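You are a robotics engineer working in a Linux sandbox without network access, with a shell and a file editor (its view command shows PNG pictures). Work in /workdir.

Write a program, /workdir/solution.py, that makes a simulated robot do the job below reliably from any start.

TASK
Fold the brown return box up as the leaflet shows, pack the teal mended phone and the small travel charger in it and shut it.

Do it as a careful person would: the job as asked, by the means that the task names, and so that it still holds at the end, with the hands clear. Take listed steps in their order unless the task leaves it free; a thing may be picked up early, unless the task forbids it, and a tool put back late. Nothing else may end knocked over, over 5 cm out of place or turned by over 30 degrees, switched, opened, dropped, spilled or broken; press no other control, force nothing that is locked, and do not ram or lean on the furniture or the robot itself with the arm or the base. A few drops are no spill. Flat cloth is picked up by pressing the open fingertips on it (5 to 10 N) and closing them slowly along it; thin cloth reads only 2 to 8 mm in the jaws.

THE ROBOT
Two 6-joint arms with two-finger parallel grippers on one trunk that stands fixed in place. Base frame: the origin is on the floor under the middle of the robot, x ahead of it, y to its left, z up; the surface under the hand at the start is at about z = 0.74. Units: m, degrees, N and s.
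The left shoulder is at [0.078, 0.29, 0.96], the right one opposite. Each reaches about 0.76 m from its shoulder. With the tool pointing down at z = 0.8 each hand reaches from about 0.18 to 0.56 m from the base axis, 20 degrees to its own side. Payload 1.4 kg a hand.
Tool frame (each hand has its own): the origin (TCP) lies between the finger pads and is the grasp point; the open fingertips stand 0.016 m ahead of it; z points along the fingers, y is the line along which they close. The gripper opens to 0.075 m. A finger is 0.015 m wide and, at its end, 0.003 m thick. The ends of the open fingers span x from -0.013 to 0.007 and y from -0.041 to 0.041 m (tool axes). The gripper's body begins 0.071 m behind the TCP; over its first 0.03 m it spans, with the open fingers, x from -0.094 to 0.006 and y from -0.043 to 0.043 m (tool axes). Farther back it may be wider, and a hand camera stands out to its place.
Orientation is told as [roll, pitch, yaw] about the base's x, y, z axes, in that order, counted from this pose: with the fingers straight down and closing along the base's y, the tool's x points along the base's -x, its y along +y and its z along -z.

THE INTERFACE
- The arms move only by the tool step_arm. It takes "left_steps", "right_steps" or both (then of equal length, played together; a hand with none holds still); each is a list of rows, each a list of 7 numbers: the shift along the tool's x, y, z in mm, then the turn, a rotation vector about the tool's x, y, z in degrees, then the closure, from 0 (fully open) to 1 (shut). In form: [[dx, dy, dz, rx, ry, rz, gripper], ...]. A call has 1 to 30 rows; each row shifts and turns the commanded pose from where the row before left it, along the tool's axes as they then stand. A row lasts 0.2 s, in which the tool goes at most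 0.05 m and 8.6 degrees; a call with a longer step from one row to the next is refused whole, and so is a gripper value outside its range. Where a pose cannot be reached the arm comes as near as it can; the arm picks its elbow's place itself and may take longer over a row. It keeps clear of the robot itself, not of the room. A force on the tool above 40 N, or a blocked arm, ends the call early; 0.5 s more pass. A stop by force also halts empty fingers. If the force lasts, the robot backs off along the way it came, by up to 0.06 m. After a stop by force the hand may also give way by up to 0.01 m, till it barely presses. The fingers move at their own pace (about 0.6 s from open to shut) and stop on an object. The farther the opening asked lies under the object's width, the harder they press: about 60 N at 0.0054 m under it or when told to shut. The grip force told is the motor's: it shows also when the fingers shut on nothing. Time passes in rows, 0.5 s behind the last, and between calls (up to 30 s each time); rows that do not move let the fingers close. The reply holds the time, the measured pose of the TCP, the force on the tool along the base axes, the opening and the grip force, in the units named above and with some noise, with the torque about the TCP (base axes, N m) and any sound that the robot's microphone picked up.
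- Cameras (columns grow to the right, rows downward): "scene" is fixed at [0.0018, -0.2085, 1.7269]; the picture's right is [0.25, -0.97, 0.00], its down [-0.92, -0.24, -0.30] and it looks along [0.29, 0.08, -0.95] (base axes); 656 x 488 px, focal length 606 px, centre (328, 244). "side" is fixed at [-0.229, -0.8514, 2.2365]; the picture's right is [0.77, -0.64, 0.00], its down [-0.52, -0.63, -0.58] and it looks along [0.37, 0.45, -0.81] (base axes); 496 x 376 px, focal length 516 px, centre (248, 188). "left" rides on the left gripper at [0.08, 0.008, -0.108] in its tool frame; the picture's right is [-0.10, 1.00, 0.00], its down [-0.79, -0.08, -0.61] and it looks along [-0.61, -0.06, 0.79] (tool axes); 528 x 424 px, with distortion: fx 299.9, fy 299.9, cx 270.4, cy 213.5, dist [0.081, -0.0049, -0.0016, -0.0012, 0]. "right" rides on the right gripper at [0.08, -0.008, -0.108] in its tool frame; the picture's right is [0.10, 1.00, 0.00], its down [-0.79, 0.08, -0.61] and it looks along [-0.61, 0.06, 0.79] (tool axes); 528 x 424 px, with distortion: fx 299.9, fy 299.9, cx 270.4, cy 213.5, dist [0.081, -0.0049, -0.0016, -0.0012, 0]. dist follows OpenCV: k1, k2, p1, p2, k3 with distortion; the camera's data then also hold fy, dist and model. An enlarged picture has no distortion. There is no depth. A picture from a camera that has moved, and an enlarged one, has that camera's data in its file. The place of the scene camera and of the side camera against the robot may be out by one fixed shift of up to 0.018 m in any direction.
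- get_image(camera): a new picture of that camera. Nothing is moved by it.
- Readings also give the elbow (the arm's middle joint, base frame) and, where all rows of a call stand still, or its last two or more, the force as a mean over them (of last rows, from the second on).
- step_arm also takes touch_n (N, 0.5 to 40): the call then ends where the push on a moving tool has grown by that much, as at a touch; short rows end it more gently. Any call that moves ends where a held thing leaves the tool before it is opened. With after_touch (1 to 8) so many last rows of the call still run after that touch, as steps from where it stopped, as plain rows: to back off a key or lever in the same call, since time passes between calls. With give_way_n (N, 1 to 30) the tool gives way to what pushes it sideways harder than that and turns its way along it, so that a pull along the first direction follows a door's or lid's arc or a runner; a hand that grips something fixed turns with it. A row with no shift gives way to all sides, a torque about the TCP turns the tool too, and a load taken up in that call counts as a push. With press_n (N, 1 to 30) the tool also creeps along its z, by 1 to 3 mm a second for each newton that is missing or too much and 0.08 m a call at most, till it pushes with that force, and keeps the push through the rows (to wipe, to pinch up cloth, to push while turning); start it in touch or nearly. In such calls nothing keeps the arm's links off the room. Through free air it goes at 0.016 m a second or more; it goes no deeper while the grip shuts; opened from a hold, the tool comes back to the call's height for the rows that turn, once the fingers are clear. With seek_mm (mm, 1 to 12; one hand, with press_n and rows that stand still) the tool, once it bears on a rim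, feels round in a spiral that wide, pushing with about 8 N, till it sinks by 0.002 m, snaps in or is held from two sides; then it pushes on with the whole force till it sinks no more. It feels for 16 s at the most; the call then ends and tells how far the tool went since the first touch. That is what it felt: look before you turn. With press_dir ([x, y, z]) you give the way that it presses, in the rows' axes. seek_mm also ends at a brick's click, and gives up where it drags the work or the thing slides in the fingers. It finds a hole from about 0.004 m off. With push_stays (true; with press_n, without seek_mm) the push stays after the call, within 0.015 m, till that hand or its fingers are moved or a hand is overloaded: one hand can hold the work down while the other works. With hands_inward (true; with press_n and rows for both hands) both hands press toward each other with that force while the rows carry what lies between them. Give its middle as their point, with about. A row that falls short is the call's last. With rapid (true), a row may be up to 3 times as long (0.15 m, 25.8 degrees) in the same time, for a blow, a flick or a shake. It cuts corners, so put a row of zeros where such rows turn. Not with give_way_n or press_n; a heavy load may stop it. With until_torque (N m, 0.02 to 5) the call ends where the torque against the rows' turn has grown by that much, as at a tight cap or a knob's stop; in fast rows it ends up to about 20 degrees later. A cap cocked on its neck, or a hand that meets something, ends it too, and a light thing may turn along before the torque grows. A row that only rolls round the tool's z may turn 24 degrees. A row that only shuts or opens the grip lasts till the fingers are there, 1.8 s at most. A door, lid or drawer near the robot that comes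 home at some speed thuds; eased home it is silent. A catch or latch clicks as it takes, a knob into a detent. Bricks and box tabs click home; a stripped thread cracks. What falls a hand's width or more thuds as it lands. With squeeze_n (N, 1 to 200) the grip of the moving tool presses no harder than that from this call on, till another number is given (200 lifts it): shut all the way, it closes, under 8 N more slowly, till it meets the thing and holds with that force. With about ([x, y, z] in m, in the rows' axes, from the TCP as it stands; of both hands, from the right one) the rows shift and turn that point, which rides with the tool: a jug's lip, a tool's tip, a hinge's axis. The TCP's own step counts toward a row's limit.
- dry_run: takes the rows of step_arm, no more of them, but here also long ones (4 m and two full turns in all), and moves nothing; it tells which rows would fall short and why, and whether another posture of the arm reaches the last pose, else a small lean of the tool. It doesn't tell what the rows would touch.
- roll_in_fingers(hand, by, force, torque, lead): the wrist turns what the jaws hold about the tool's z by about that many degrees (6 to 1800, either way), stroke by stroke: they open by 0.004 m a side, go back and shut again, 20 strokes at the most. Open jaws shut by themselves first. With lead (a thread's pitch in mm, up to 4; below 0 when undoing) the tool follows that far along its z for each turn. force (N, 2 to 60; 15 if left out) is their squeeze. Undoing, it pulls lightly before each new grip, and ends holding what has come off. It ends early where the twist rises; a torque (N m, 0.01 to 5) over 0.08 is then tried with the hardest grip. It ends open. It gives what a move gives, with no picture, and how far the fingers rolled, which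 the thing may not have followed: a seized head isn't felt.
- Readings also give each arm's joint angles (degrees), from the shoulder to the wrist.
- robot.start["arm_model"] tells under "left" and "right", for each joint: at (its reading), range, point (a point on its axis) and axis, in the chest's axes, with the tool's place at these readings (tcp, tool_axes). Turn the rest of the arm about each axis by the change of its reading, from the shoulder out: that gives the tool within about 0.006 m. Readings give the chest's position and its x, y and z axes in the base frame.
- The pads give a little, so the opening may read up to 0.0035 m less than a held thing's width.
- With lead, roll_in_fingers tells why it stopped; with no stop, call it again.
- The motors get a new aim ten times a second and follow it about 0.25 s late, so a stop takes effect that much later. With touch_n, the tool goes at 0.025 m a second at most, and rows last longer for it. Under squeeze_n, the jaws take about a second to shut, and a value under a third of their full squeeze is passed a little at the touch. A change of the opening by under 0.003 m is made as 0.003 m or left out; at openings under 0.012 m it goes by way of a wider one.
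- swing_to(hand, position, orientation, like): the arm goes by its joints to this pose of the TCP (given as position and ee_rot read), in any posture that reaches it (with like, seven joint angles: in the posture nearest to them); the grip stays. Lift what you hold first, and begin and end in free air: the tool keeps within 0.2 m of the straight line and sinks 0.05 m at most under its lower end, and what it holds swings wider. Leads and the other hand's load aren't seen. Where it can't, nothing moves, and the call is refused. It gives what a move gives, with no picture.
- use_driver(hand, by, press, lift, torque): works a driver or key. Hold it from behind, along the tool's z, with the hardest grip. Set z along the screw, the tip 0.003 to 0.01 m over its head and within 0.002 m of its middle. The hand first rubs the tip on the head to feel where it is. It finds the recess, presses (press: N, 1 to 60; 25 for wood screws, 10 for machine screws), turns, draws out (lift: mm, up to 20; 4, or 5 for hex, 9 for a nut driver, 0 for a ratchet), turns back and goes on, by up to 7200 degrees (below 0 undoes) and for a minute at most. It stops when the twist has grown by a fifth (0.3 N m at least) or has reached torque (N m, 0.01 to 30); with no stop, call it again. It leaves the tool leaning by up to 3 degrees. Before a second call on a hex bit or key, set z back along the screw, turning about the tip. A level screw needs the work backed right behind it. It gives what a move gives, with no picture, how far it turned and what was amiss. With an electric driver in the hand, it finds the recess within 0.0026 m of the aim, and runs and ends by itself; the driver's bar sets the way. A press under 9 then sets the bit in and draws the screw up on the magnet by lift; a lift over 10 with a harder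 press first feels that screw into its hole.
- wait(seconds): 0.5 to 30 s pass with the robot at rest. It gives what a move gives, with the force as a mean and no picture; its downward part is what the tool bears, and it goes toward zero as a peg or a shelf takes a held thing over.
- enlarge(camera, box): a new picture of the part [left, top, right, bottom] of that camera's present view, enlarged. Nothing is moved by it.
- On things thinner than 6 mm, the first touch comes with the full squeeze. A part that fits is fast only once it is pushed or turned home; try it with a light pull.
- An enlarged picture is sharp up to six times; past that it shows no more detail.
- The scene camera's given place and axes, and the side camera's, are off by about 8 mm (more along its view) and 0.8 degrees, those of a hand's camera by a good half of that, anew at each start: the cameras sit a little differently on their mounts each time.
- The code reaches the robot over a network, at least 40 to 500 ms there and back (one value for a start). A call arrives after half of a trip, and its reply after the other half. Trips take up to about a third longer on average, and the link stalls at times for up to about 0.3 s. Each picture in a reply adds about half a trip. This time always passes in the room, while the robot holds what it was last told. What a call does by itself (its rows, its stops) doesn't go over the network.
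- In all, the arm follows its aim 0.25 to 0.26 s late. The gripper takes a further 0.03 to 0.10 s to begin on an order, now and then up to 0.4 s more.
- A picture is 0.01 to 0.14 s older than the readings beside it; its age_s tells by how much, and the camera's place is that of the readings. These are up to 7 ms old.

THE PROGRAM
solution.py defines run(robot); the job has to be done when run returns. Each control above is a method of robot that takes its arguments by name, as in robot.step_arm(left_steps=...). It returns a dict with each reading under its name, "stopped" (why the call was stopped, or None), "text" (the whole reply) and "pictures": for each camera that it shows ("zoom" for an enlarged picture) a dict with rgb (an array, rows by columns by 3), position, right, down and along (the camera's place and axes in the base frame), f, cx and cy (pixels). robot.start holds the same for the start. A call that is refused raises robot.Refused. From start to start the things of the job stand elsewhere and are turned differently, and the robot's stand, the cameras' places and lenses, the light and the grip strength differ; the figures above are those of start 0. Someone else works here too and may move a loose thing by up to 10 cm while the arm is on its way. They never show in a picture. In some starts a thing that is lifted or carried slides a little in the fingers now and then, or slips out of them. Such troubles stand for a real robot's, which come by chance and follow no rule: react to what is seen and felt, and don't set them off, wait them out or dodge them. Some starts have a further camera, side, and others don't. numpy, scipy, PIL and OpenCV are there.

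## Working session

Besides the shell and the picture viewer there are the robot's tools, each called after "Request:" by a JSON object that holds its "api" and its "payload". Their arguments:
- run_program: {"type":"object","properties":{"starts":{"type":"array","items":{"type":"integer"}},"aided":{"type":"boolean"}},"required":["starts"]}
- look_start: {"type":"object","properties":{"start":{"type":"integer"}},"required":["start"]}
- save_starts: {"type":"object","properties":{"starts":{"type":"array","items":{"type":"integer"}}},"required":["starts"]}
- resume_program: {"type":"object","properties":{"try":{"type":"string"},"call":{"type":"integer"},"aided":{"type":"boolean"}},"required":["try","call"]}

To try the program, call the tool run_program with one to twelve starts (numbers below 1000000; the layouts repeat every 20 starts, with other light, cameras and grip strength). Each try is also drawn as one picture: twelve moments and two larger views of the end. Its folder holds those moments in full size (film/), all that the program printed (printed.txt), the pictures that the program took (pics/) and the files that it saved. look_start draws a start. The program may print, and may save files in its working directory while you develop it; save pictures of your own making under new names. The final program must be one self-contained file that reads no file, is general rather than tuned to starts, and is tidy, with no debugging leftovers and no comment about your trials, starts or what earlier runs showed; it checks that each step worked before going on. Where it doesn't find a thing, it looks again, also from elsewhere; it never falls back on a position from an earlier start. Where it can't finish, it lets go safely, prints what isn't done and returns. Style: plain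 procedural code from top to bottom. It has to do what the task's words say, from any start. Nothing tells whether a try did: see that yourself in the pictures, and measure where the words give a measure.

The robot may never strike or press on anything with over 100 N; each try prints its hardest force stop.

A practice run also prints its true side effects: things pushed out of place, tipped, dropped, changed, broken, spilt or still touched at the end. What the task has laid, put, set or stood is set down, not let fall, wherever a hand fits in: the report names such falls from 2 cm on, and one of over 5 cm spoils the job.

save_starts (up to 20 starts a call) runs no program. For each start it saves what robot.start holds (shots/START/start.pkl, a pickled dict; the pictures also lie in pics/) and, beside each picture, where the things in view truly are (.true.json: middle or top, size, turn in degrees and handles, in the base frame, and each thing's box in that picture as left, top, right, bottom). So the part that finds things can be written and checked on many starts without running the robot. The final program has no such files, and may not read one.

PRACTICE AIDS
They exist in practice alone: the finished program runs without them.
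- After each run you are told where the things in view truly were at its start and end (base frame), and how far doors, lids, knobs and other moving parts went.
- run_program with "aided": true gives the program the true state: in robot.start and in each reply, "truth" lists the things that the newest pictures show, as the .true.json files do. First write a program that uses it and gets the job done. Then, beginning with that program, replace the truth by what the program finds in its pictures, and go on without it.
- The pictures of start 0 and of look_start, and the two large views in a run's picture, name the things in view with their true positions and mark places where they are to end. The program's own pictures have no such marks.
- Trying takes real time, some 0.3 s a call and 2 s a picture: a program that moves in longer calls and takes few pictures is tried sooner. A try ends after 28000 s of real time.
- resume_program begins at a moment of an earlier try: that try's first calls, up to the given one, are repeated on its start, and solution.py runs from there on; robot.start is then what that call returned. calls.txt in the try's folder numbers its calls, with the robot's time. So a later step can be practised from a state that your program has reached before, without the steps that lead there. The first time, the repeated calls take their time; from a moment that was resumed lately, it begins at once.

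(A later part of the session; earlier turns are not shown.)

```bash
cd /workdir; ls runs/002_start4 runs/002_start4/*/; head -c 4500 runs/002_start4/printed.txt; cat runs/002_start4/calls.txt
```

```text
runs/002_start4:
a.pkl
a_zoom.png
b.pkl
b1.pkl
b1_zoom.png
b2.pkl
b2_zoom.png
b_zoom.png
calls.txt
film
film.png
l0.pkl
l0_zoom.png
l1.pkl
l1_zoom.png
l2.pkl
l2_zoom.png
l3.pkl
l3_zoom.png
l4.pkl
l4_zoom.png
l5.pkl
l5_zoom.png
pics
printed.txt
solution.py

runs/002_start4/film/:
00_0s.png
01_0s.png
02_0s.png
03_0s.png
04_0s.png
05_0s.png
06_3s.png
07_3s.png
08_3s.png
09_3s.png
10_3s.png
11_3s.png

runs/002_start4/pics/:
000_left.json
000_left.png
000_right.json
000_right.png
000_scene.json
000_scene.png
000_side.json
000_side.png
001_zoom.json
001_zoom.png
002_zoom.json
002_zoom.png
003_zoom.json
003_zoom.png
004_zoom.json
004_zoom.png
005_zoom.json
005_zoom.png
006_zoom.json
006_zoom.png
007_zoom.json
007_zoom.png
008_zoom.json
008_zoom.png
009_zoom.json
009_zoom.png
010_zoom.json
010_zoom.png
['Refused', 'start']
a 2.71 times; it has an f, cx and cy of its own {'zoom': (488, 656, 3)}
l0 6.07 times; it has an f, cx and cy of its own {'zoom': (488, 656, 3)}
l1 6.07 times; it has an f, cx and cy of its own {'zoom': (488, 656, 3)}
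l2 6.07 times; it has an f, cx and cy of its own {'zoom': (488, 656, 3)}
l3 6.07 times; it has an f, cx and cy of its own {'zoom': (488, 656, 3)}
l4 6.07 times; it has an f, cx and cy of its own {'zoom': (488, 656, 3)}
l5 6.07 times; it has an f, cx and cy of its own {'zoom': (488, 656, 3)}
b 2.50 times; it has an f, cx and cy of its own {'zoom': (488, 656, 3)}
b1 4.86 times; it has an f, cx and cy of its own {'zoom': (488, 656, 3)}
b2 4.65 times; it has an f, cx and cy of its own {'zoom': (488, 656, 3)}
{'stopped': None, 'text': "time_s: 2.4\nleft_position: [0.2462, 0.4818, 0.9976]\nleft_ee_rot: [0.0, 0.1, 0.6]\nleft_wrist_force: [-0.3, 0.3, -0.4]\nleft_mean force: [0.08, -0.01, -0.19]\nleft_torque: [-0.04, 0.0, -0.03]\nleft_width: 0.075\nleft_grasp_force: 0.1\nleft_joint angles: [-38.4, 4.8, 0.0, 95.5, 79.8, 90.1, -37.8]\nleft_elbow: [0.093, 0.3259, 1.223]\nright_position: [0.2754, -0.4399, 0.9977]\nright_ee_rot: [-0.3, 0.8, -0.5]\nright_wrist_force: [-0.2, 0.8, 0.4]\nright_mean force: [-0.15, 0.0, -0.31]\nright_torque: [0.0, 0.02, 0.04]\nright_width: 0.075\nright_grasp_force: 0.0\nright_joint angles: [-28.0, 5.5, 0.0, 94.9, 80.1, 90.6, -27.5]\nright_elbow: [0.1, -0.321, 1.223]\nleft joints allow a turn about the tool's z of: [80.0, -170.0]\nchest position: [-0.0002, 0.0, 0.96]\nchest axes: [[1.0, 0.0, 0.0], [0.0, 1.0, 0.0], [0.0, 0.0, 1.0]]", 'time_s': 2.4, 'left_position': [0.2462, 0.4818, 0.9976], 'left_ee_rot': [0.0, 0.1, 0.6], 'left_wrist_force': [-0.3, 0.3, -0.4], 'left_mean force': [0.08, -0.01, -0.19], 'left_torque': [-0.04, 0.0, -0.03], 'left_width': 0.075, 'left_grasp_force': 0.1, 'left_joint angles': [-38.4, 4.8, 0.0, 95.5, 79.8, 90.1, -37.8], 'left_elbow': [0.093, 0.3259, 1.223], 'right_position': [0.2754, -0.4399, 0.9977], 'right_ee_rot': [-0.3, 0.8, -0.5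], 'right_wrist_force': [-0.2, 0.8, 0.4], 'right_mean force': [-0.15, 0.0, -0.31], 'right_torque': [0.0, 0.02, 0.04], 'right_width': 0.075, 'right_grasp_force': 0.0, 'right_joint angles': [-28.0, 5.5, 0.0, 94.9, 80.1, 90.6, -27.5], 'right_elbow': [0.1, -0.321, 1.223], "left joints allow a turn about the tool's z of": [80.0, -170.0], 'chest position': [-0.0002, 0.0, 0.96], 'chest axes': [[1.0, 0.0, 0.0], [0.0, 1.0, 0.0], [0.0, 0.0, 1.0]], 'truth': [{'name': 'brown return box', 'centre': [0.497, 0.166, 0.747], 'size': [0.163, 0.123, 0.003], 'yaw': 90.0, 'tilt': 0, 'foot_top_z': [0.746, 0.749]}, {'name': 'teal mended phone', 'centre': [0.49, -0.159, 0.754], 'size': [0.112, 0.046, 0.017], 'yaw': -164.0, 'tilt': 0, 'foot_top_z': [0.746, 0.763]}, {'name': 'brown return box inside', 'top': [0.495, 0.166, 0.749], 'size': [0.136, 0.086], 'yaw': 90.0}, {'name': 'small travel charger', 'centre': [0.297, -0.114, 0.757], 'size': [0.062, 0.032, 0.023], 'yaw': -117.0, 'tilt': 0, 'foot_top_z': [0.746, 0.769]}, {'name': 'brown return box right lid wing', 'centre': [0.336, 0.257, 0.747], 'handles': [[0.328, 0.266, 0.747]], 'moves': 'turns', 'axis': [1.0, 0.0, 0.0], 'pivot': [0.339, 0.243, 0.747], 'now': 0.0, 'shut_open': [90.0, 0.0]}, {'name': 'brown return box right back ear', 'centre': [0.416, 0.267, 0.747], 'handles': [[0.4, 0.263, 0.747]], 'moves': 'turns', 'axis': [0.0, 1.0, 0.0], 'pivot': [0.438, 0.268, 0.747], 'now': 0.0, 'shut_open': [90.0, 0.0]}, {'name': 'brown return box lid flap', 'centre': [0.268, 0.165, 0.747], 'handles': [[0.26, 0.165, 0.747]], 'moves': 'turns', 'axis': [0.0, 1.0, 0.0], 'pivot': [0.283, 0.165, 0.747], 'now': 0.0, 'shut_open': [90.0, 0.0]}, {'name': 'brown return box right side', 'centre': [0.496, 0.267, 0.747], 'moves': 'turns', 'axis': [1.0, 0.0, 0.0], 'pivot':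 [0.496, 0.248, 0.747], 'now': -0.0, 'shut_open': [90.0, 0.0]}, {'name': 'brown return box lid', 'centre': [0.339, 0.166, 0.747], 'moves': 'turns', 'axis': [0.0, 1.0, 0.0], 'pivot': [0.396, 0.166, 0.747], 'now': 0.0, 'shut_open': [90.0, 0.0]}, {'name': 'brown return box back wall', 'centre': [0.415, 0.166, 0.747], 'moves': 'turns', 'axis': [0.0, 1.0, 0.0], 'pivot': [0.435, 0.166, 0.747], 'now': 0.0, 'shut_open': [90.0, 0.0]}], 'pictures': {}}
{'stopped': None, 'text': 'left hand would fall short: row 2 (row 2: joint 6 at its end (1 is at the shoulder); short by 0.173 m and 0.0 degrees; no clear posture reaches the last pose from here)', 'left hand1 0.1 s enlarge
2 0.2 s enlarge
3 0.3 s enlarge
4 0.4 s enlarge
5 0.6 s enlarge
6 0.7 s enlarge
7 0.8 s enlarge
8 0.9 s enlarge
9 1.1 s enlarge
10 1.2 s enlarge
11 2.4 s step_arm
12 2.5 s dry_run
```

View /workdir/runs/002_start4/a_zoom.png

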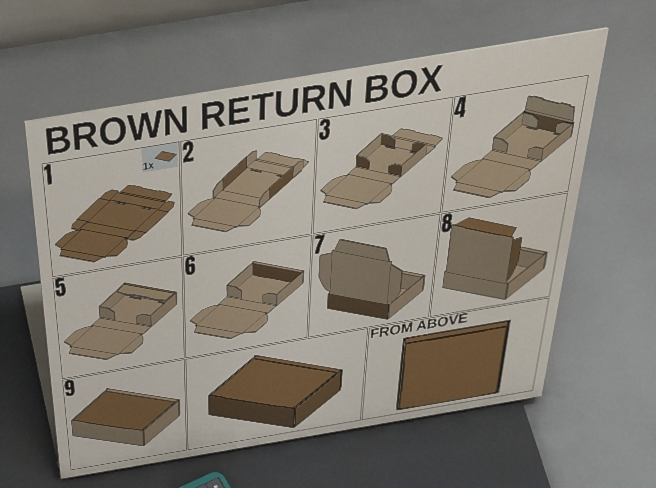

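View /workdir/runs/002_start4/b_zoom.png

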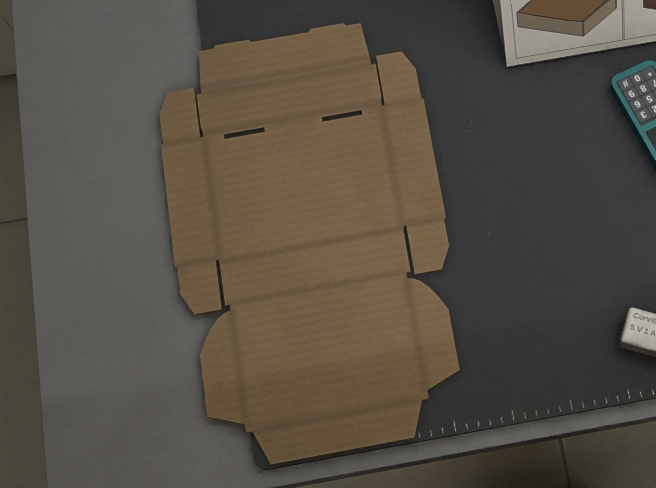

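```bash
cd /workdir/runs/002_start4; python3 -c "
import cv2,numpy as np
ims=[cv2.imread(f'l{i}_zoom.png') for i in range(6)]
cv2.imwrite('../../w/a.png',np.vstack([np.hstack(ims[:2]),np.hstack(ims[2:4])]))
cv2.imwrite('../../w/b.png',np.vstack([np.hstack(ims[4:6]),np.hstack([cv2.imread('b1_zoom.png'),cv2.imread('b2_zoom.png')])]))
"
```

```text
(no output)
```

View /workdir/w/a.png

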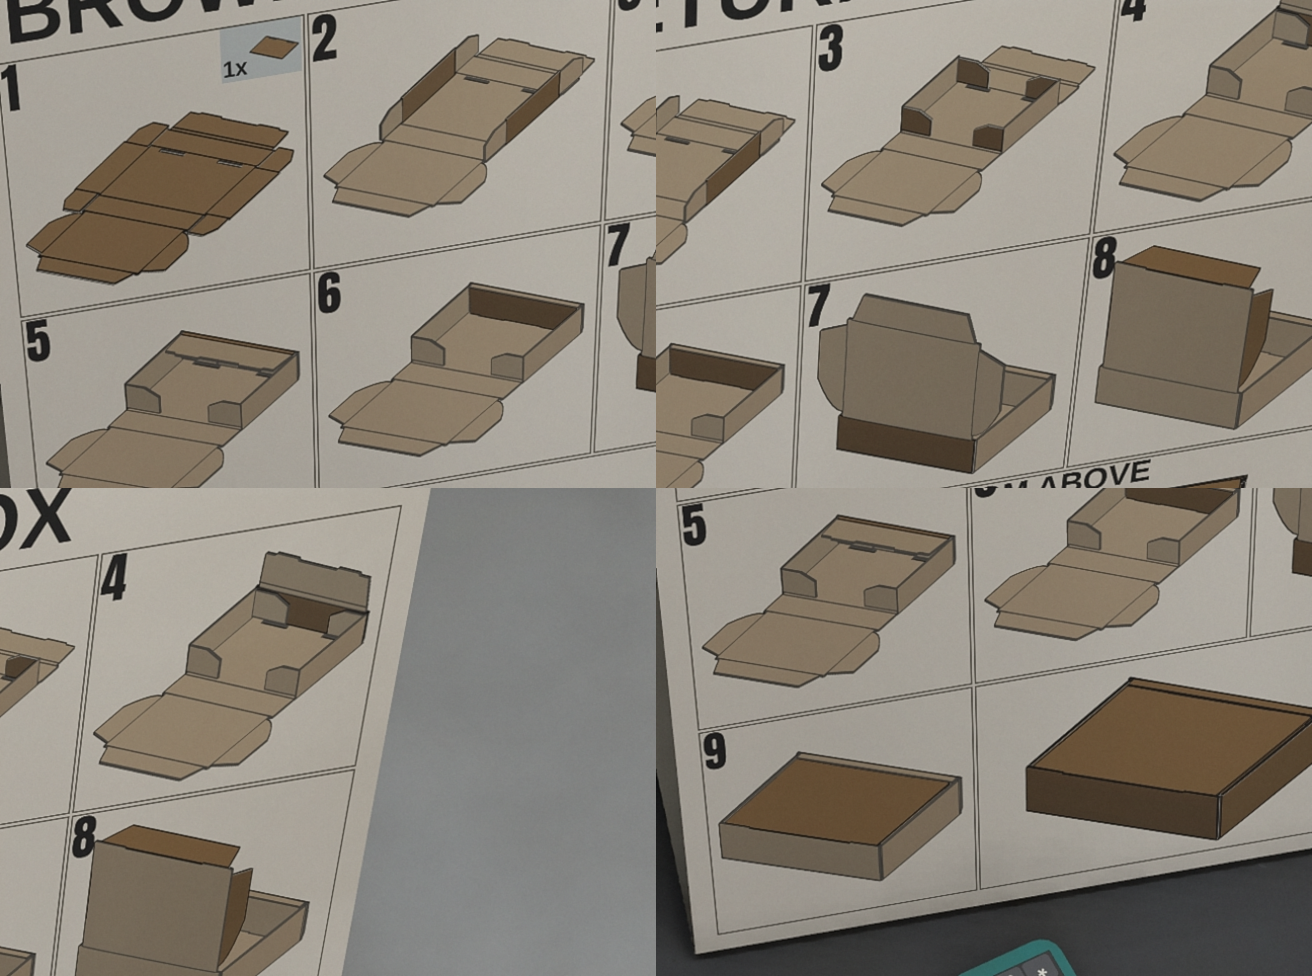

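View /workdir/w/b.png

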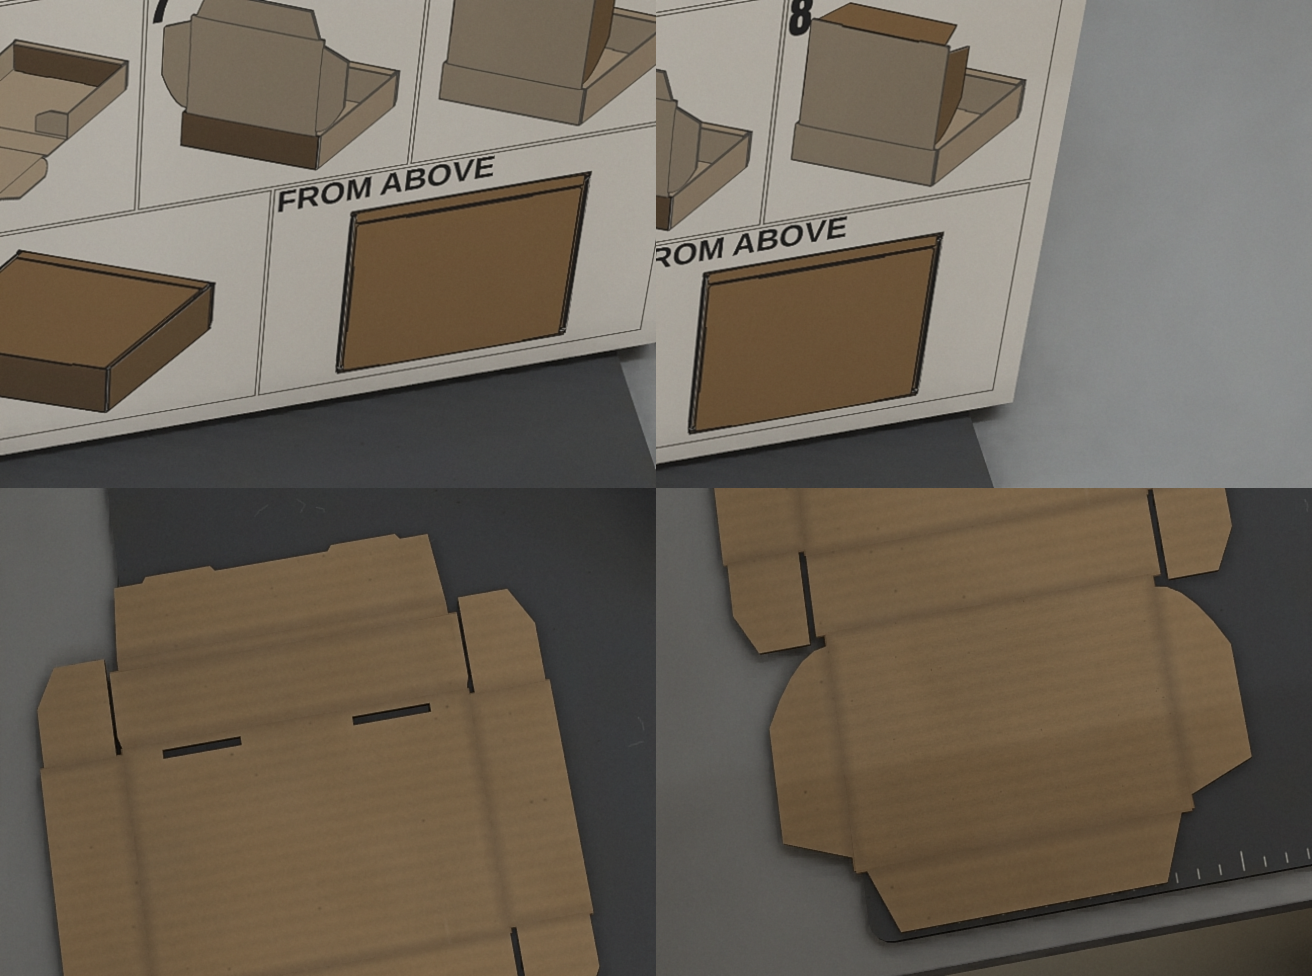

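View /workdir/runs/002_start4/film.png

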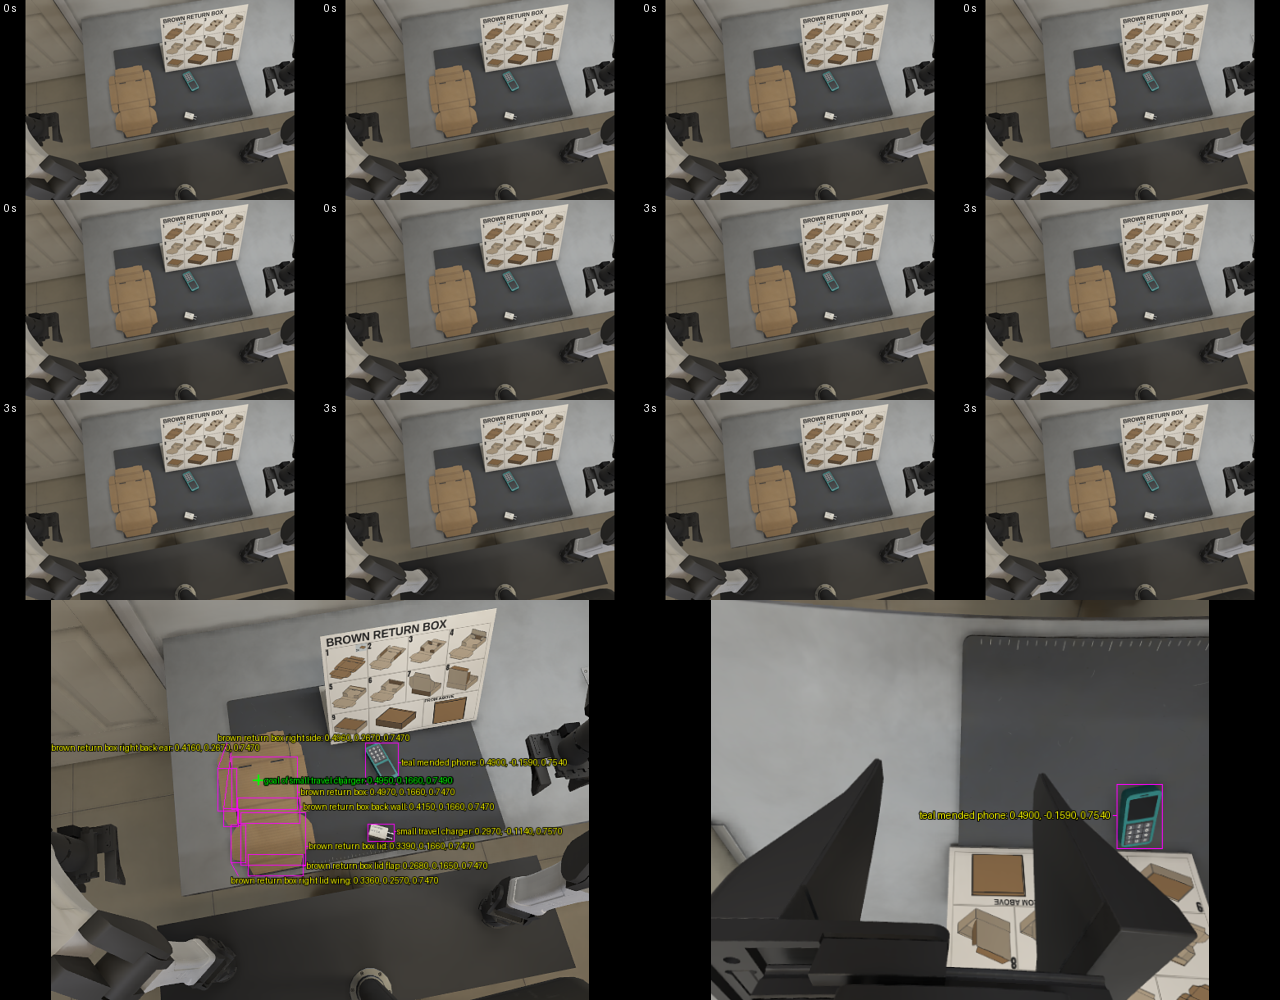

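```bash
cd /workdir; cat > w/geo.py <<'EOF'
import json,pickle,numpy as np,collections
D=collections.defaultdict(lambda:collections.defaultdict(list))
oth={}
for i in range(20):
    T={}
    for c in ['scene','left','right','side']:
        for t in json.load(open(f'shots/{i}/pics/000_{c}.true.json'))['things']: T[t['name']]=t
    b=T['brown return box']; c=np.array(b['centre']); a=np.radians(b['yaw'])
    R=np.array([[np.cos(a),np.sin(a),0],[-np.sin(a),np.cos(a),0],[0,0,1]])
    for n,t in T.items():
        if n.startswith('brown return box ') and 'pivot' in t:
            D[n]['c'].append(R@(np.array(t['centre'])-c)); D[n]['p'].append(R@(np.array(t['pivot'])-c)); D[n]['a'].append(R@np.array(t['axis'])); D[n]['so'].append(t['shut_open'])
            if 'handles' in t: D[n]['h'].append(R@(np.array(t['handles'][0])-c))
        elif n in('black work board','leaflet'): print(i,t)
for n,d in D.items():
    print(n[17:],len(d['c']),{k:np.round(np.mean(v,0)*(1000 if k in 'cph' else 1),1).tolist() for k,v in d.items()})
EOF
python3 w/geo.py; python3 -c "
import cv2, numpy as np
"
```

```text
3 {'name': 'black work board', 'centre': [0.459, -0.1, 0.743], 'size': [0.68, 0.52, 0.006], 'yaw': -90.0, 'tilt': 0, 'foot_top_z': [0.74, 0.746], 'box': [108, 164, 448, 376]}
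3 {'name': 'leaflet', 'centre': [0.618, -0.245, 0.879], 'size': [0.42, 0.193, 0.265], 'yaw': -90.0, 'tilt': 0, 'foot_top_z': [0.746, 1.011], 'box': [279, 93, 496, 306]}
10 {'name': 'black work board', 'centre': [0.476, 0.014, 0.743], 'size': [0.68, 0.52, 0.006], 'yaw': -91.0, 'tilt': 0, 'foot_top_z': [0.74, 0.746], 'box': [134, 128, 463, 362]}
13 {'name': 'black work board', 'centre': [0.457, -0.154, 0.743], 'size': [0.68, 0.52, 0.006], 'yaw': -89.0, 'tilt': 0, 'foot_top_z': [0.74, 0.746], 'box': [161, 144, 451, 376]}
13 {'name': 'leaflet', 'centre': [0.619, -0.296, 0.879], 'size': [0.42, 0.193, 0.265], 'yaw': -89.0, 'tilt': 0, 'foot_top_z': [0.746, 1.011], 'box': [291, 82, 496, 330]}
15 {'name': 'black work board', 'centre': [0.453, -0.149, 0.743], 'size': [0.68, 0.52, 0.006], 'yaw': -90.0, 'tilt': 0, 'foot_top_z': [0.74, 0.746], 'box': [160, 149, 402, 347]}
15 {'name': 'leaflet', 'centre': [0.612, -0.294, 0.879], 'size': [0.42, 0.193, 0.265], 'yaw': -90.0, 'tilt': 0, 'foot_top_z': [0.746, 1.011], 'box': [279, 135, 416, 302]}
16 {'name': 'black work board', 'centre': [0.479, -0.204, 0.743], 'size': [0.68, 0.52, 0.006], 'yaw': -91.0, 'tilt': 0, 'foot_top_z': [0.74, 0.746], 'box': [145, 143, 428, 365]}
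16 {'name': 'leaflet', 'centre': [0.634, -0.353, 0.879], 'size': [0.42, 0.193, 0.265], 'yaw': -91.0, 'tilt': 0, 'foot_top_z': [0.746, 1.011], 'box': [299, 104, 492, 272]}
18 {'name': 'black work board', 'centre': [0.547, -0.167, 0.743], 'size': [0.68, 0.52, 0.006], 'yaw': -85.0, 'tilt': 0, 'foot_top_z': [0.74, 0.746], 'box': [45, 107, 474, 376]}
left lid wing 8 {'c': [-91.4, 159.3, 0.0], 'p': [-77.1, 157.0, 0.0], 'a': [0.0, 1.0, 0.0], 'so': [90.0, 0.0], 'h': [-100.1, 167.9, 0.0]}
left back ear 13 {'c': [-100.8, 80.2, 0.0], 'p': [-101.7, 58.0, 0.0], 'a': [1.0, -0.0, 0.0], 'so': [90.0, 0.0], 'h': [-92.9, 96.4, 0.0]}
lid 12 {'c': [0.1, 157.2, 0.0], 'p': [-0.0, 100.5, 0.0], 'a': [1.0, -0.0, 0.0], 'so': [90.0, 0.0]}
back wall 13 {'c': [-0.1, 81.2, 0.0], 'p': [0.0, 61.6, 0.0], 'a': [1.0, 0.0, 0.0], 'so': [90.0, 0.0]}
lid flap 5 {'c': [-0.7, 228.7, 0.0], 'p': [-0.6, 213.6, 0.0], 'a': [1.0, 0.0, 0.0], 'so': [90.0, 0.0], 'h': [-0.6, 236.7, 0.0]}
left side 15 {'c': [-101.1, -0.2, 0.0], 'p': [-81.5, -0.0, 0.0], 'a': [0.0, 1.0, 0.0], 'so': [90.0, 0.0]}
right lid wing 10 {'c': [90.9, 160.2, 0.0], 'p': [76.9, 157.6, 0.0], 'a': [0.0, -1.0, 0.0], 'so': [90.0, 0.0], 'h': [100.0, 168.4, 0.0]}
right back ear 13 {'c': [100.7, 80.7, 0.0], 'p': [101.9, 58.4, 0.0], 'a': [1.0, 0.0, 0.0], 'so': [90.0, 0.0], 'h': [96.7, 96.8, 0.0]}
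left front ear 13 {'c': [-100.9, -82.5, 0.0], 'p': [-101.6, -58.2, 0.0], 'a': [-1.0, 0.0, 0.0], 'so': [90.0, 0.0], 'h': [-92.7, -100.7, 0.0]}
right side 15 {'c': [101.2, 0.2, 0.0], 'p': [81.5, 0.1, 0.0], 'a': [0.0, -1.0, 0.0], 'so': [90.0, 0.0]}
front wall 14 {'c': [0.0, -81.3, 0.0], 'p': [-0.1, -61.6, 0.0], 'a': [-1.0, 0.0, 0.0], 'so': [90.0, 0.0]}
wall top 14 {'c': [0.0, -104.2, 0.0], 'p': [-0.1, -100.7, 0.0], 'a': [-1.0, 0.0, 0.0], 'so': [90.0, 0.0]}
inner wall 13 {'c': [0.1, -126.9, 0.0], 'p': [0.2, -107.7, 0.0], 'a': [-1.0, 0.0, 0.0], 'so': [90.0, 0.0], 'h': [0.1, -137.7, 0.0]}
right front ear 14 {'c': [101.1, -82.4, 0.0], 'p': [101.8, -58.1, 0.0], 'a': [-1.0, -0.0, 0.0], 'so': [90.0, 0.0], 'h': [96.9, -100.6, 0.0]}
```

View /workdir/w/sc8.png

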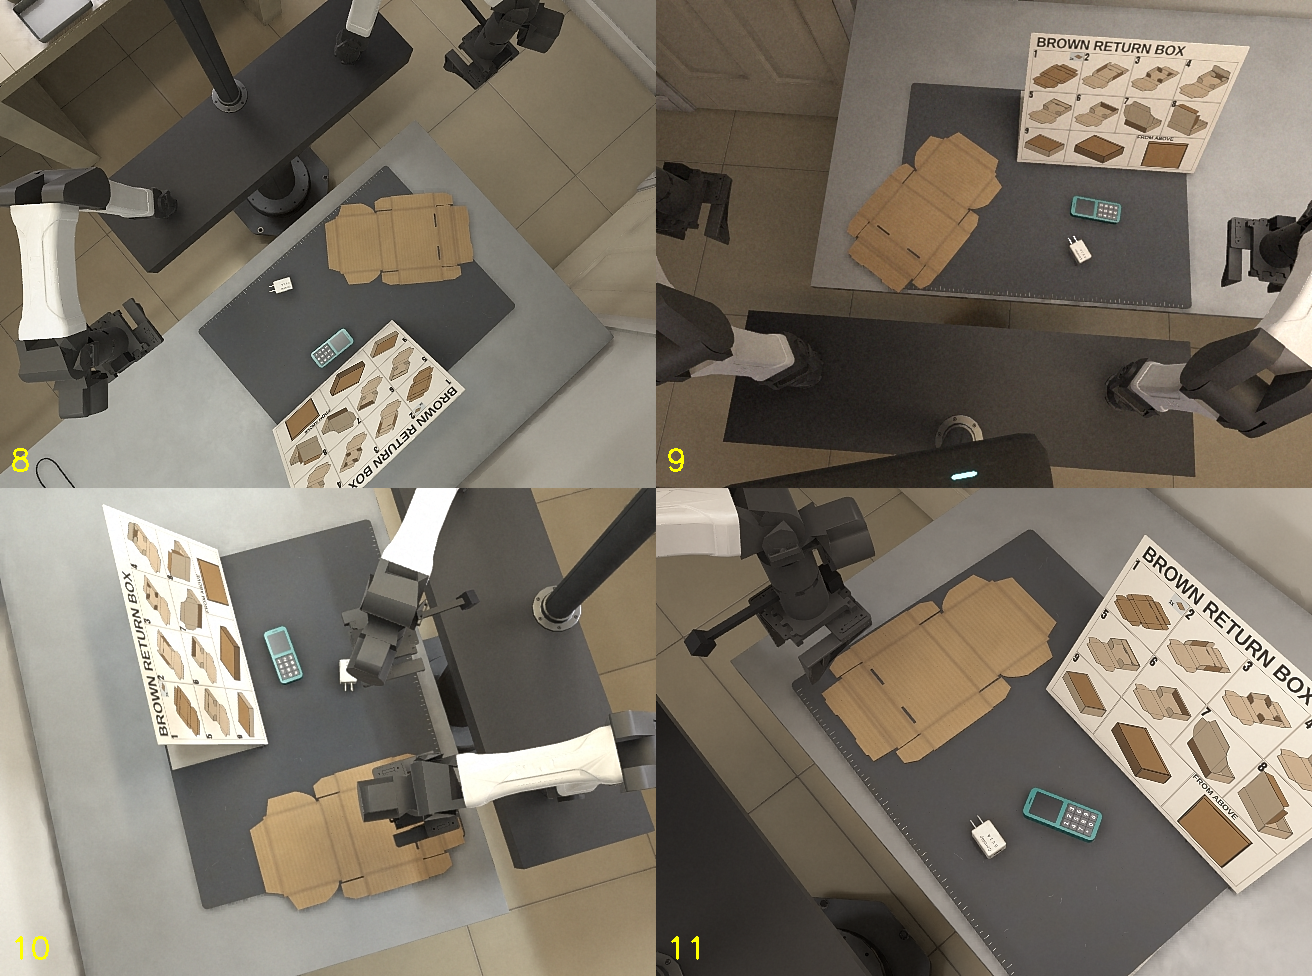

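View /workdir/w/sc12.png

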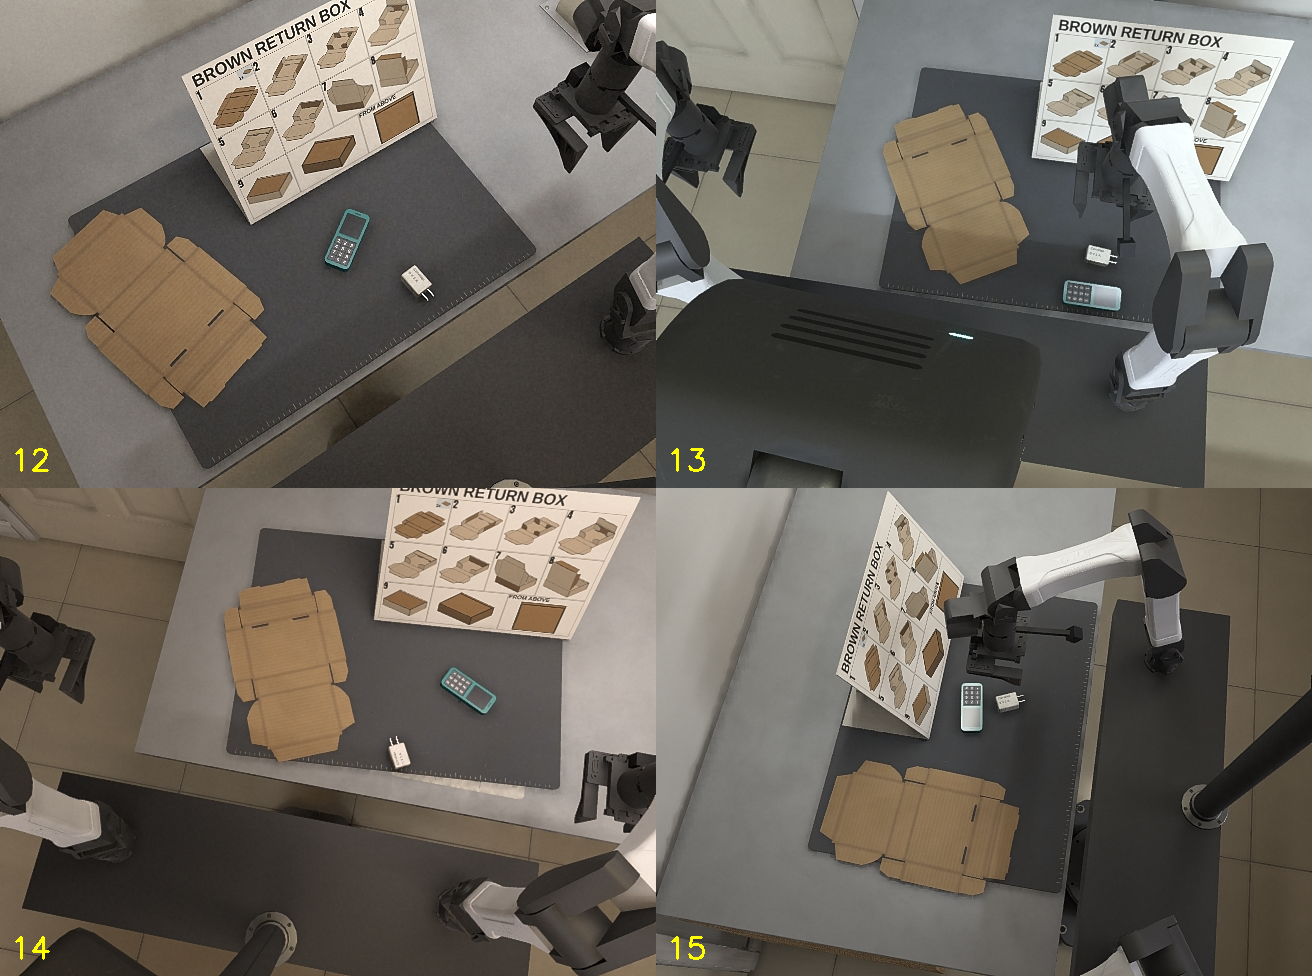

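View /workdir/w/sc16.png

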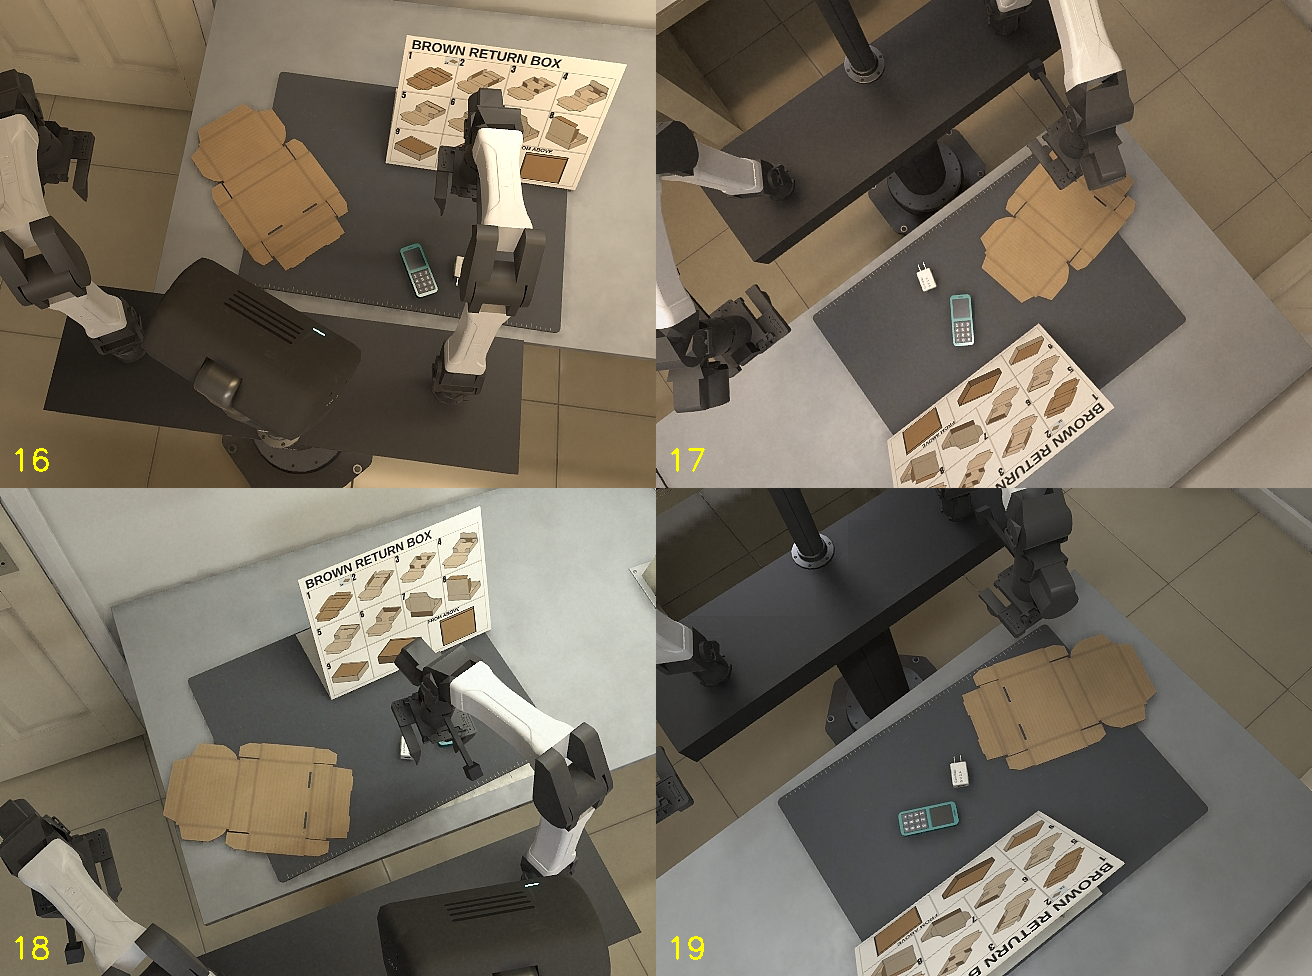

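```bash
cd /workdir; pip list 2>/dev/null; which gcc cc g++ clang tcc; cat > w/rect.py <<'EOF'
import pickle,numpy as np,cv2
def proj(p,X):
    d=X-p['position']; z=d@p['along']
    return np.stack([p['cx']+p['f']*(d@p['right'])/z,p['cy']+p['f']*(d@p['down'])/z],-1)
S=4
U,V=np.meshgrid(np.arange(-150,150,1/S),np.arange(-170,270,1/S))
X=np.stack([0.497-V/1000,0.166+U/1000,0*U+0.749],-1)
out=[]
for n in ['b','b1','b2']:
    p=pickle.load(open(f'runs/002_start4/{n}.pkl','rb'))['pictures']['zoom']
    m=proj(p,X).astype(np.float32)
    im=cv2.remap(p['rgb'][:,:,::-1],m[...,0],m[...,1],cv2.INTER_CUBIC)
    out.append(im)
im=out[0].copy()
for o in out[1:]:
    k=cv2.erode((o.sum(2)>0).astype(np.uint8),np.ones((9,9)))>0
    im[k]=o[k]
im=np.clip(im*1.8,0,255).astype(np.uint8)
cv2.imwrite('w/rect.png',im)
r=im.astype(float); mask=((r[...,2]-r[...,0])>35).astype(np.uint8)
cs,_=cv2.findContours(mask,cv2.RETR_LIST,cv2.CHAIN_APPROX_NONE)
for c in cs:
    if len(c)>150:
        a=cv2.approxPolyDP(c,2.5,True)[:,0]/S+[-150,-170]
        print(np.round(a,1).tolist())
EOF
python3 w/rect.py
```

```text
[[12.8, -43.5], [13.5, -44.2], [48.0, -44.2], [49.2, -43.5], [49.5, -40.8], [48.8, -40.0], [41.0, -39.8], [13.8, -40.0], [12.8, -40.8]]
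[[-77.5, -43.8], [-77.0, -44.5], [-42.2, -44.5], [-40.8, -43.8], [-40.5, -41.5], [-41.2, -40.2], [-76.8, -40.2]]
[[-90.2, -132.5], [-92.8, -109.2], [-93.5, -90.8], [-94.2, -89.2], [-97.2, -89.0], [-98.0, -86.2], [-98.0, -55.5], [-96.5, -50.5], [-97.2, -46.5], [-98.2, -46.0], [-99.5, -47.2], [-99.5, -95.8], [-100.2, -96.5], [-123.5, -96.5], [-133.8, -76.2], [-133.5, -47.0], [-135.5, -45.5], [-135.2, 65.2], [-135.0, 72.2], [-133.0, 74.0], [-133.0, 98.5], [-122.5, 118.8], [-99.2, 118.8], [-98.5, 117.8], [-99.0, 74.2], [-97.5, 72.8], [-95.8, 76.0], [-95.5, 115.2], [-92.0, 116.8], [-92.8, 121.2], [-97.0, 122.0], [-102.2, 125.2], [-110.2, 133.8], [-116.0, 142.8], [-122.0, 155.0], [-121.8, 209.8], [-91.8, 222.2], [-91.8, 228.0], [-90.2, 229.5], [-86.2, 229.5], [-85.0, 230.5], [-73.2, 259.8], [48.0, 259.5], [59.0, 231.0], [60.2, 229.5], [65.0, 228.8], [66.0, 222.0], [95.8, 209.5], [95.5, 154.8], [89.2, 142.5], [83.0, 133.0], [74.0, 124.2], [70.2, 122.0], [65.5, 121.0], [65.0, 117.0], [68.8, 115.2], [68.5, 76.2], [70.2, 73.0], [71.8, 74.0], [72.2, 118.8], [96.0, 118.5], [105.8, 99.2], [105.8, 74.0], [107.5, 72.5], [107.8, 37.8], [107.0, -45.0], [105.0, -46.8], [105.0, -76.0], [95.0, -95.5], [71.5, -95.8], [70.8, -92.2], [71.0, -46.5], [69.0, -46.0], [68.2, -49.5], [69.8, -55.0], [69.2, -88.0], [65.0, -89.5], [62.2, -129.0], [61.0, -132.0], [48.8, -132.0], [46.2, -135.0], [15.5, -135.2], [12.8, -132.2], [-41.5, -132.5], [-45.0, -135.5], [-75.0, -135.5], [-77.8, -132.5]]which: no gcc in (/usr/local/sbin:/usr/local/bin:/usr/sbin:/usr/bin:/sbin:/bin)
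which: no cc in (/usr/local/sbin:/usr/local/bin:/usr/sbin:/usr/bin:/sbin:/bin)
which: no g++ in (/usr/local/sbin:/usr/local/bin:/usr/sbin:/usr/bin:/sbin:/bin)
which: no clang in (/usr/local/sbin:/usr/local/bin:/usr/sbin:/usr/bin:/sbin:/bin)
which: no tcc in (/usr/local/sbin:/usr/local/bin:/usr/sbin:/usr/bin:/sbin:/bin)
```

View /workdir/w/rect.png

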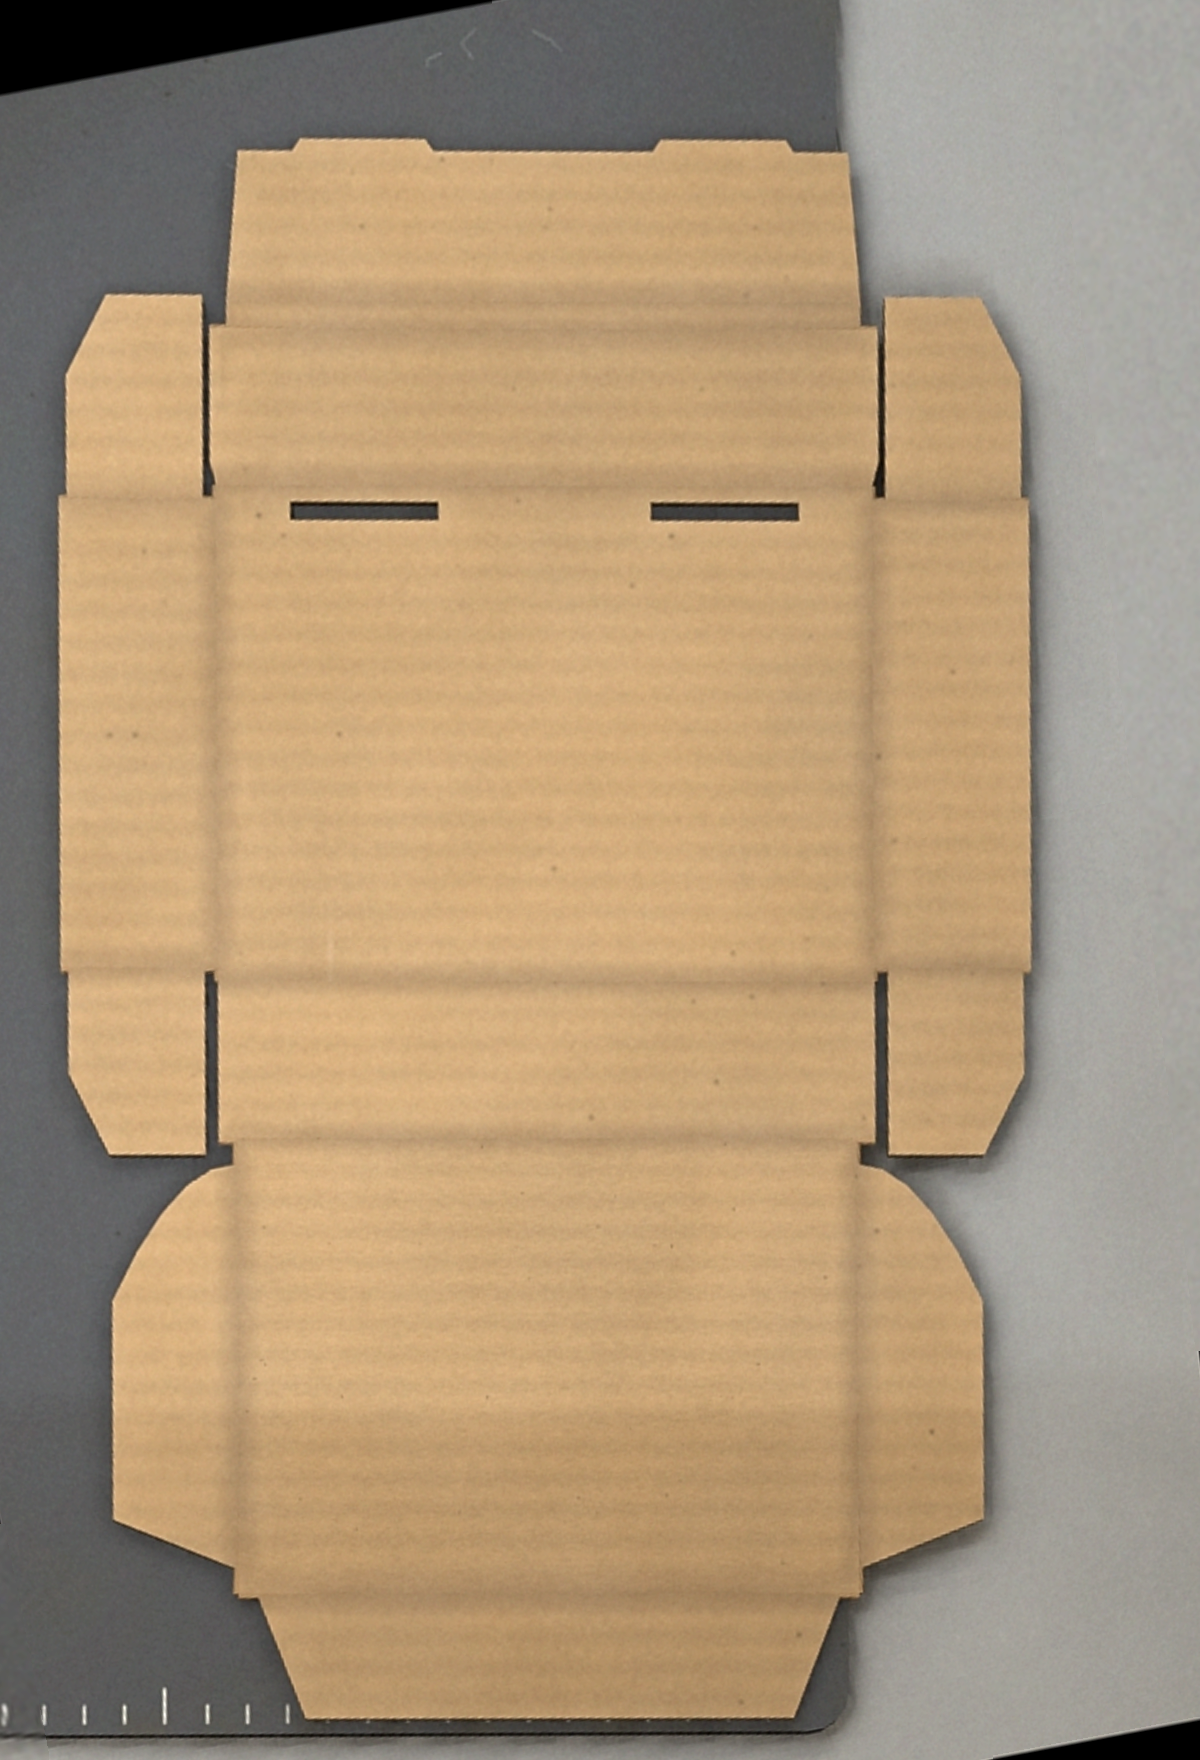

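```bash
cd /workdir; cat > solution.py <<'EOF'
import numpy as np, cv2, pickle
from scipy.spatial.transform import Rotation as Rot
R0=np.diag([-1.,1,-1])
def rpy(*a): return Rot.from_euler('xyz',a,degrees=True).as_matrix()@R0
def pose(r,h): return np.array(r[h+'_position']),rpy(*r[h+'_ee_rot'])
LOG=[]
def run(robot):
    cmd={h:pose(robot.start,h) for h in('left','right')}
    def go(h,p,R,g=0,v=.03,w=7,hold=0,**kw):
        p0,Ra=cmd[h]; p=np.array(p,float)
        rv=Rot.from_matrix(Ra.T@R).as_rotvec()
        n=int(max(1,np.ceil(np.linalg.norm(p-p0)/v),np.ceil(np.degrees(np.linalg.norm(rv))/w)))
        rows=[]
        for i in range(n):
            Ri=Ra@Rot.from_rotvec(rv*i/n).as_matrix()
            rows.append([*(Ri.T@(p-p0)/n*1000),*np.degrees(rv/n),g])
        rows+=[[0,0,0,0,0,0,g]]*hold
        r=robot.step_arm(**{h+'_steps':[[float(x) for x in q] for q in rows]},**kw)
        cmd[h]=(p,R)
        pm,Rm=pose(r,h)
        print(h,p,'err',np.round((pm-p)*1000,1),np.round(np.degrees(Rot.from_matrix(Rm@R.T).as_rotvec()),1),'F',r[h+'_wrist_force'],r[h+'_joint angles'],r['stopped'],r['time_s'])
        return r
    def pic(c,box=None):
        r=robot.enlarge(camera=c,box=box) if box else robot.get_image(camera=c)
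        return r
    r=go('left',[.3,.3,.95],rpy(0,0,0))
    for k in range(3): r=go('left',[.3,.3,.95],rpy(0,0,0))
    for k in range(5): r=go('left',[.3+.002*(k+1),.3,.95],rpy(0,0,0))
    for k in range(5): r=go('left',[.31-.002*(k+1),.3,.95],rpy(0,0,0))
    for k in range(5): r=go('left',[.3,.3,.95+.002*(k+1)],rpy(0,0,0))
    for k in range(5): r=go('left',[.3,.3,.96-.002*(k+1)],rpy(0,0,0))
    for p,a in [([.35,.17,.95],(0,0,0)),([.45,.17,.95],(0,0,0)),([.45,.17,.87],(0,0,0)),([.45,.17,.80],(0,0,0)),([.45,.17,.9],(0,0,-60)),([.45,.17,.9],(0,0,60)),([.45,.1,.9],(0,-30,0)),([.35,.17,.9],(0,25,0)),([.4,.17,.9],(30,0,0)),([.4,.17,.9],(-30,0,0)),([.4,.17,.9],(0,0,0))]:
        r=go('left',p,rpy(*a),hold=2); q=pic('left'); LOG.append((r,q))
    print(q['text'],q.keys())
    # finger shape
    r=go('left',[.3,.05,1.0],rpy(-75,0,0),hold=2)
    def around(X,w):
        p=robot.start['pictures']['scene']; d=np.array(X)-p['position']; z=d@p['along']
        x,y=p['cx']+p['f']*(d@p['right'])/z,p['cy']+p['f']*(d@p['down'])/z
        return [int(x-w),int(y-w*.74),int(x+w),int(y+w*.74)]
    LOG.append((r,pic('scene',around([.3,.12,1.02],130))))
    r=go('left',[.3,.05,1.0],rpy(-75,0,0),g=1,hold=4)
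    LOG.append((r,pic('left')))
    r=go('left',[.3,.05,1.0],rpy(-75,0,0)@Rot.from_euler('z',80,degrees=True).as_matrix(),g=1,hold=2)
    LOG.append((r,pic('scene',around([.3,.12,1.02],130))))
    r=go('left',[.3,.05,1.0],rpy(-75,0,0)@Rot.from_euler('z',80,degrees=True).as_matrix(),g=0,hold=4)
    LOG.append((r,pic('scene',around([.3,.12,1.02],130))))
    pickle.dump(LOG,open('log.pkl','wb'))
EOF
```

```text
(no output)
```

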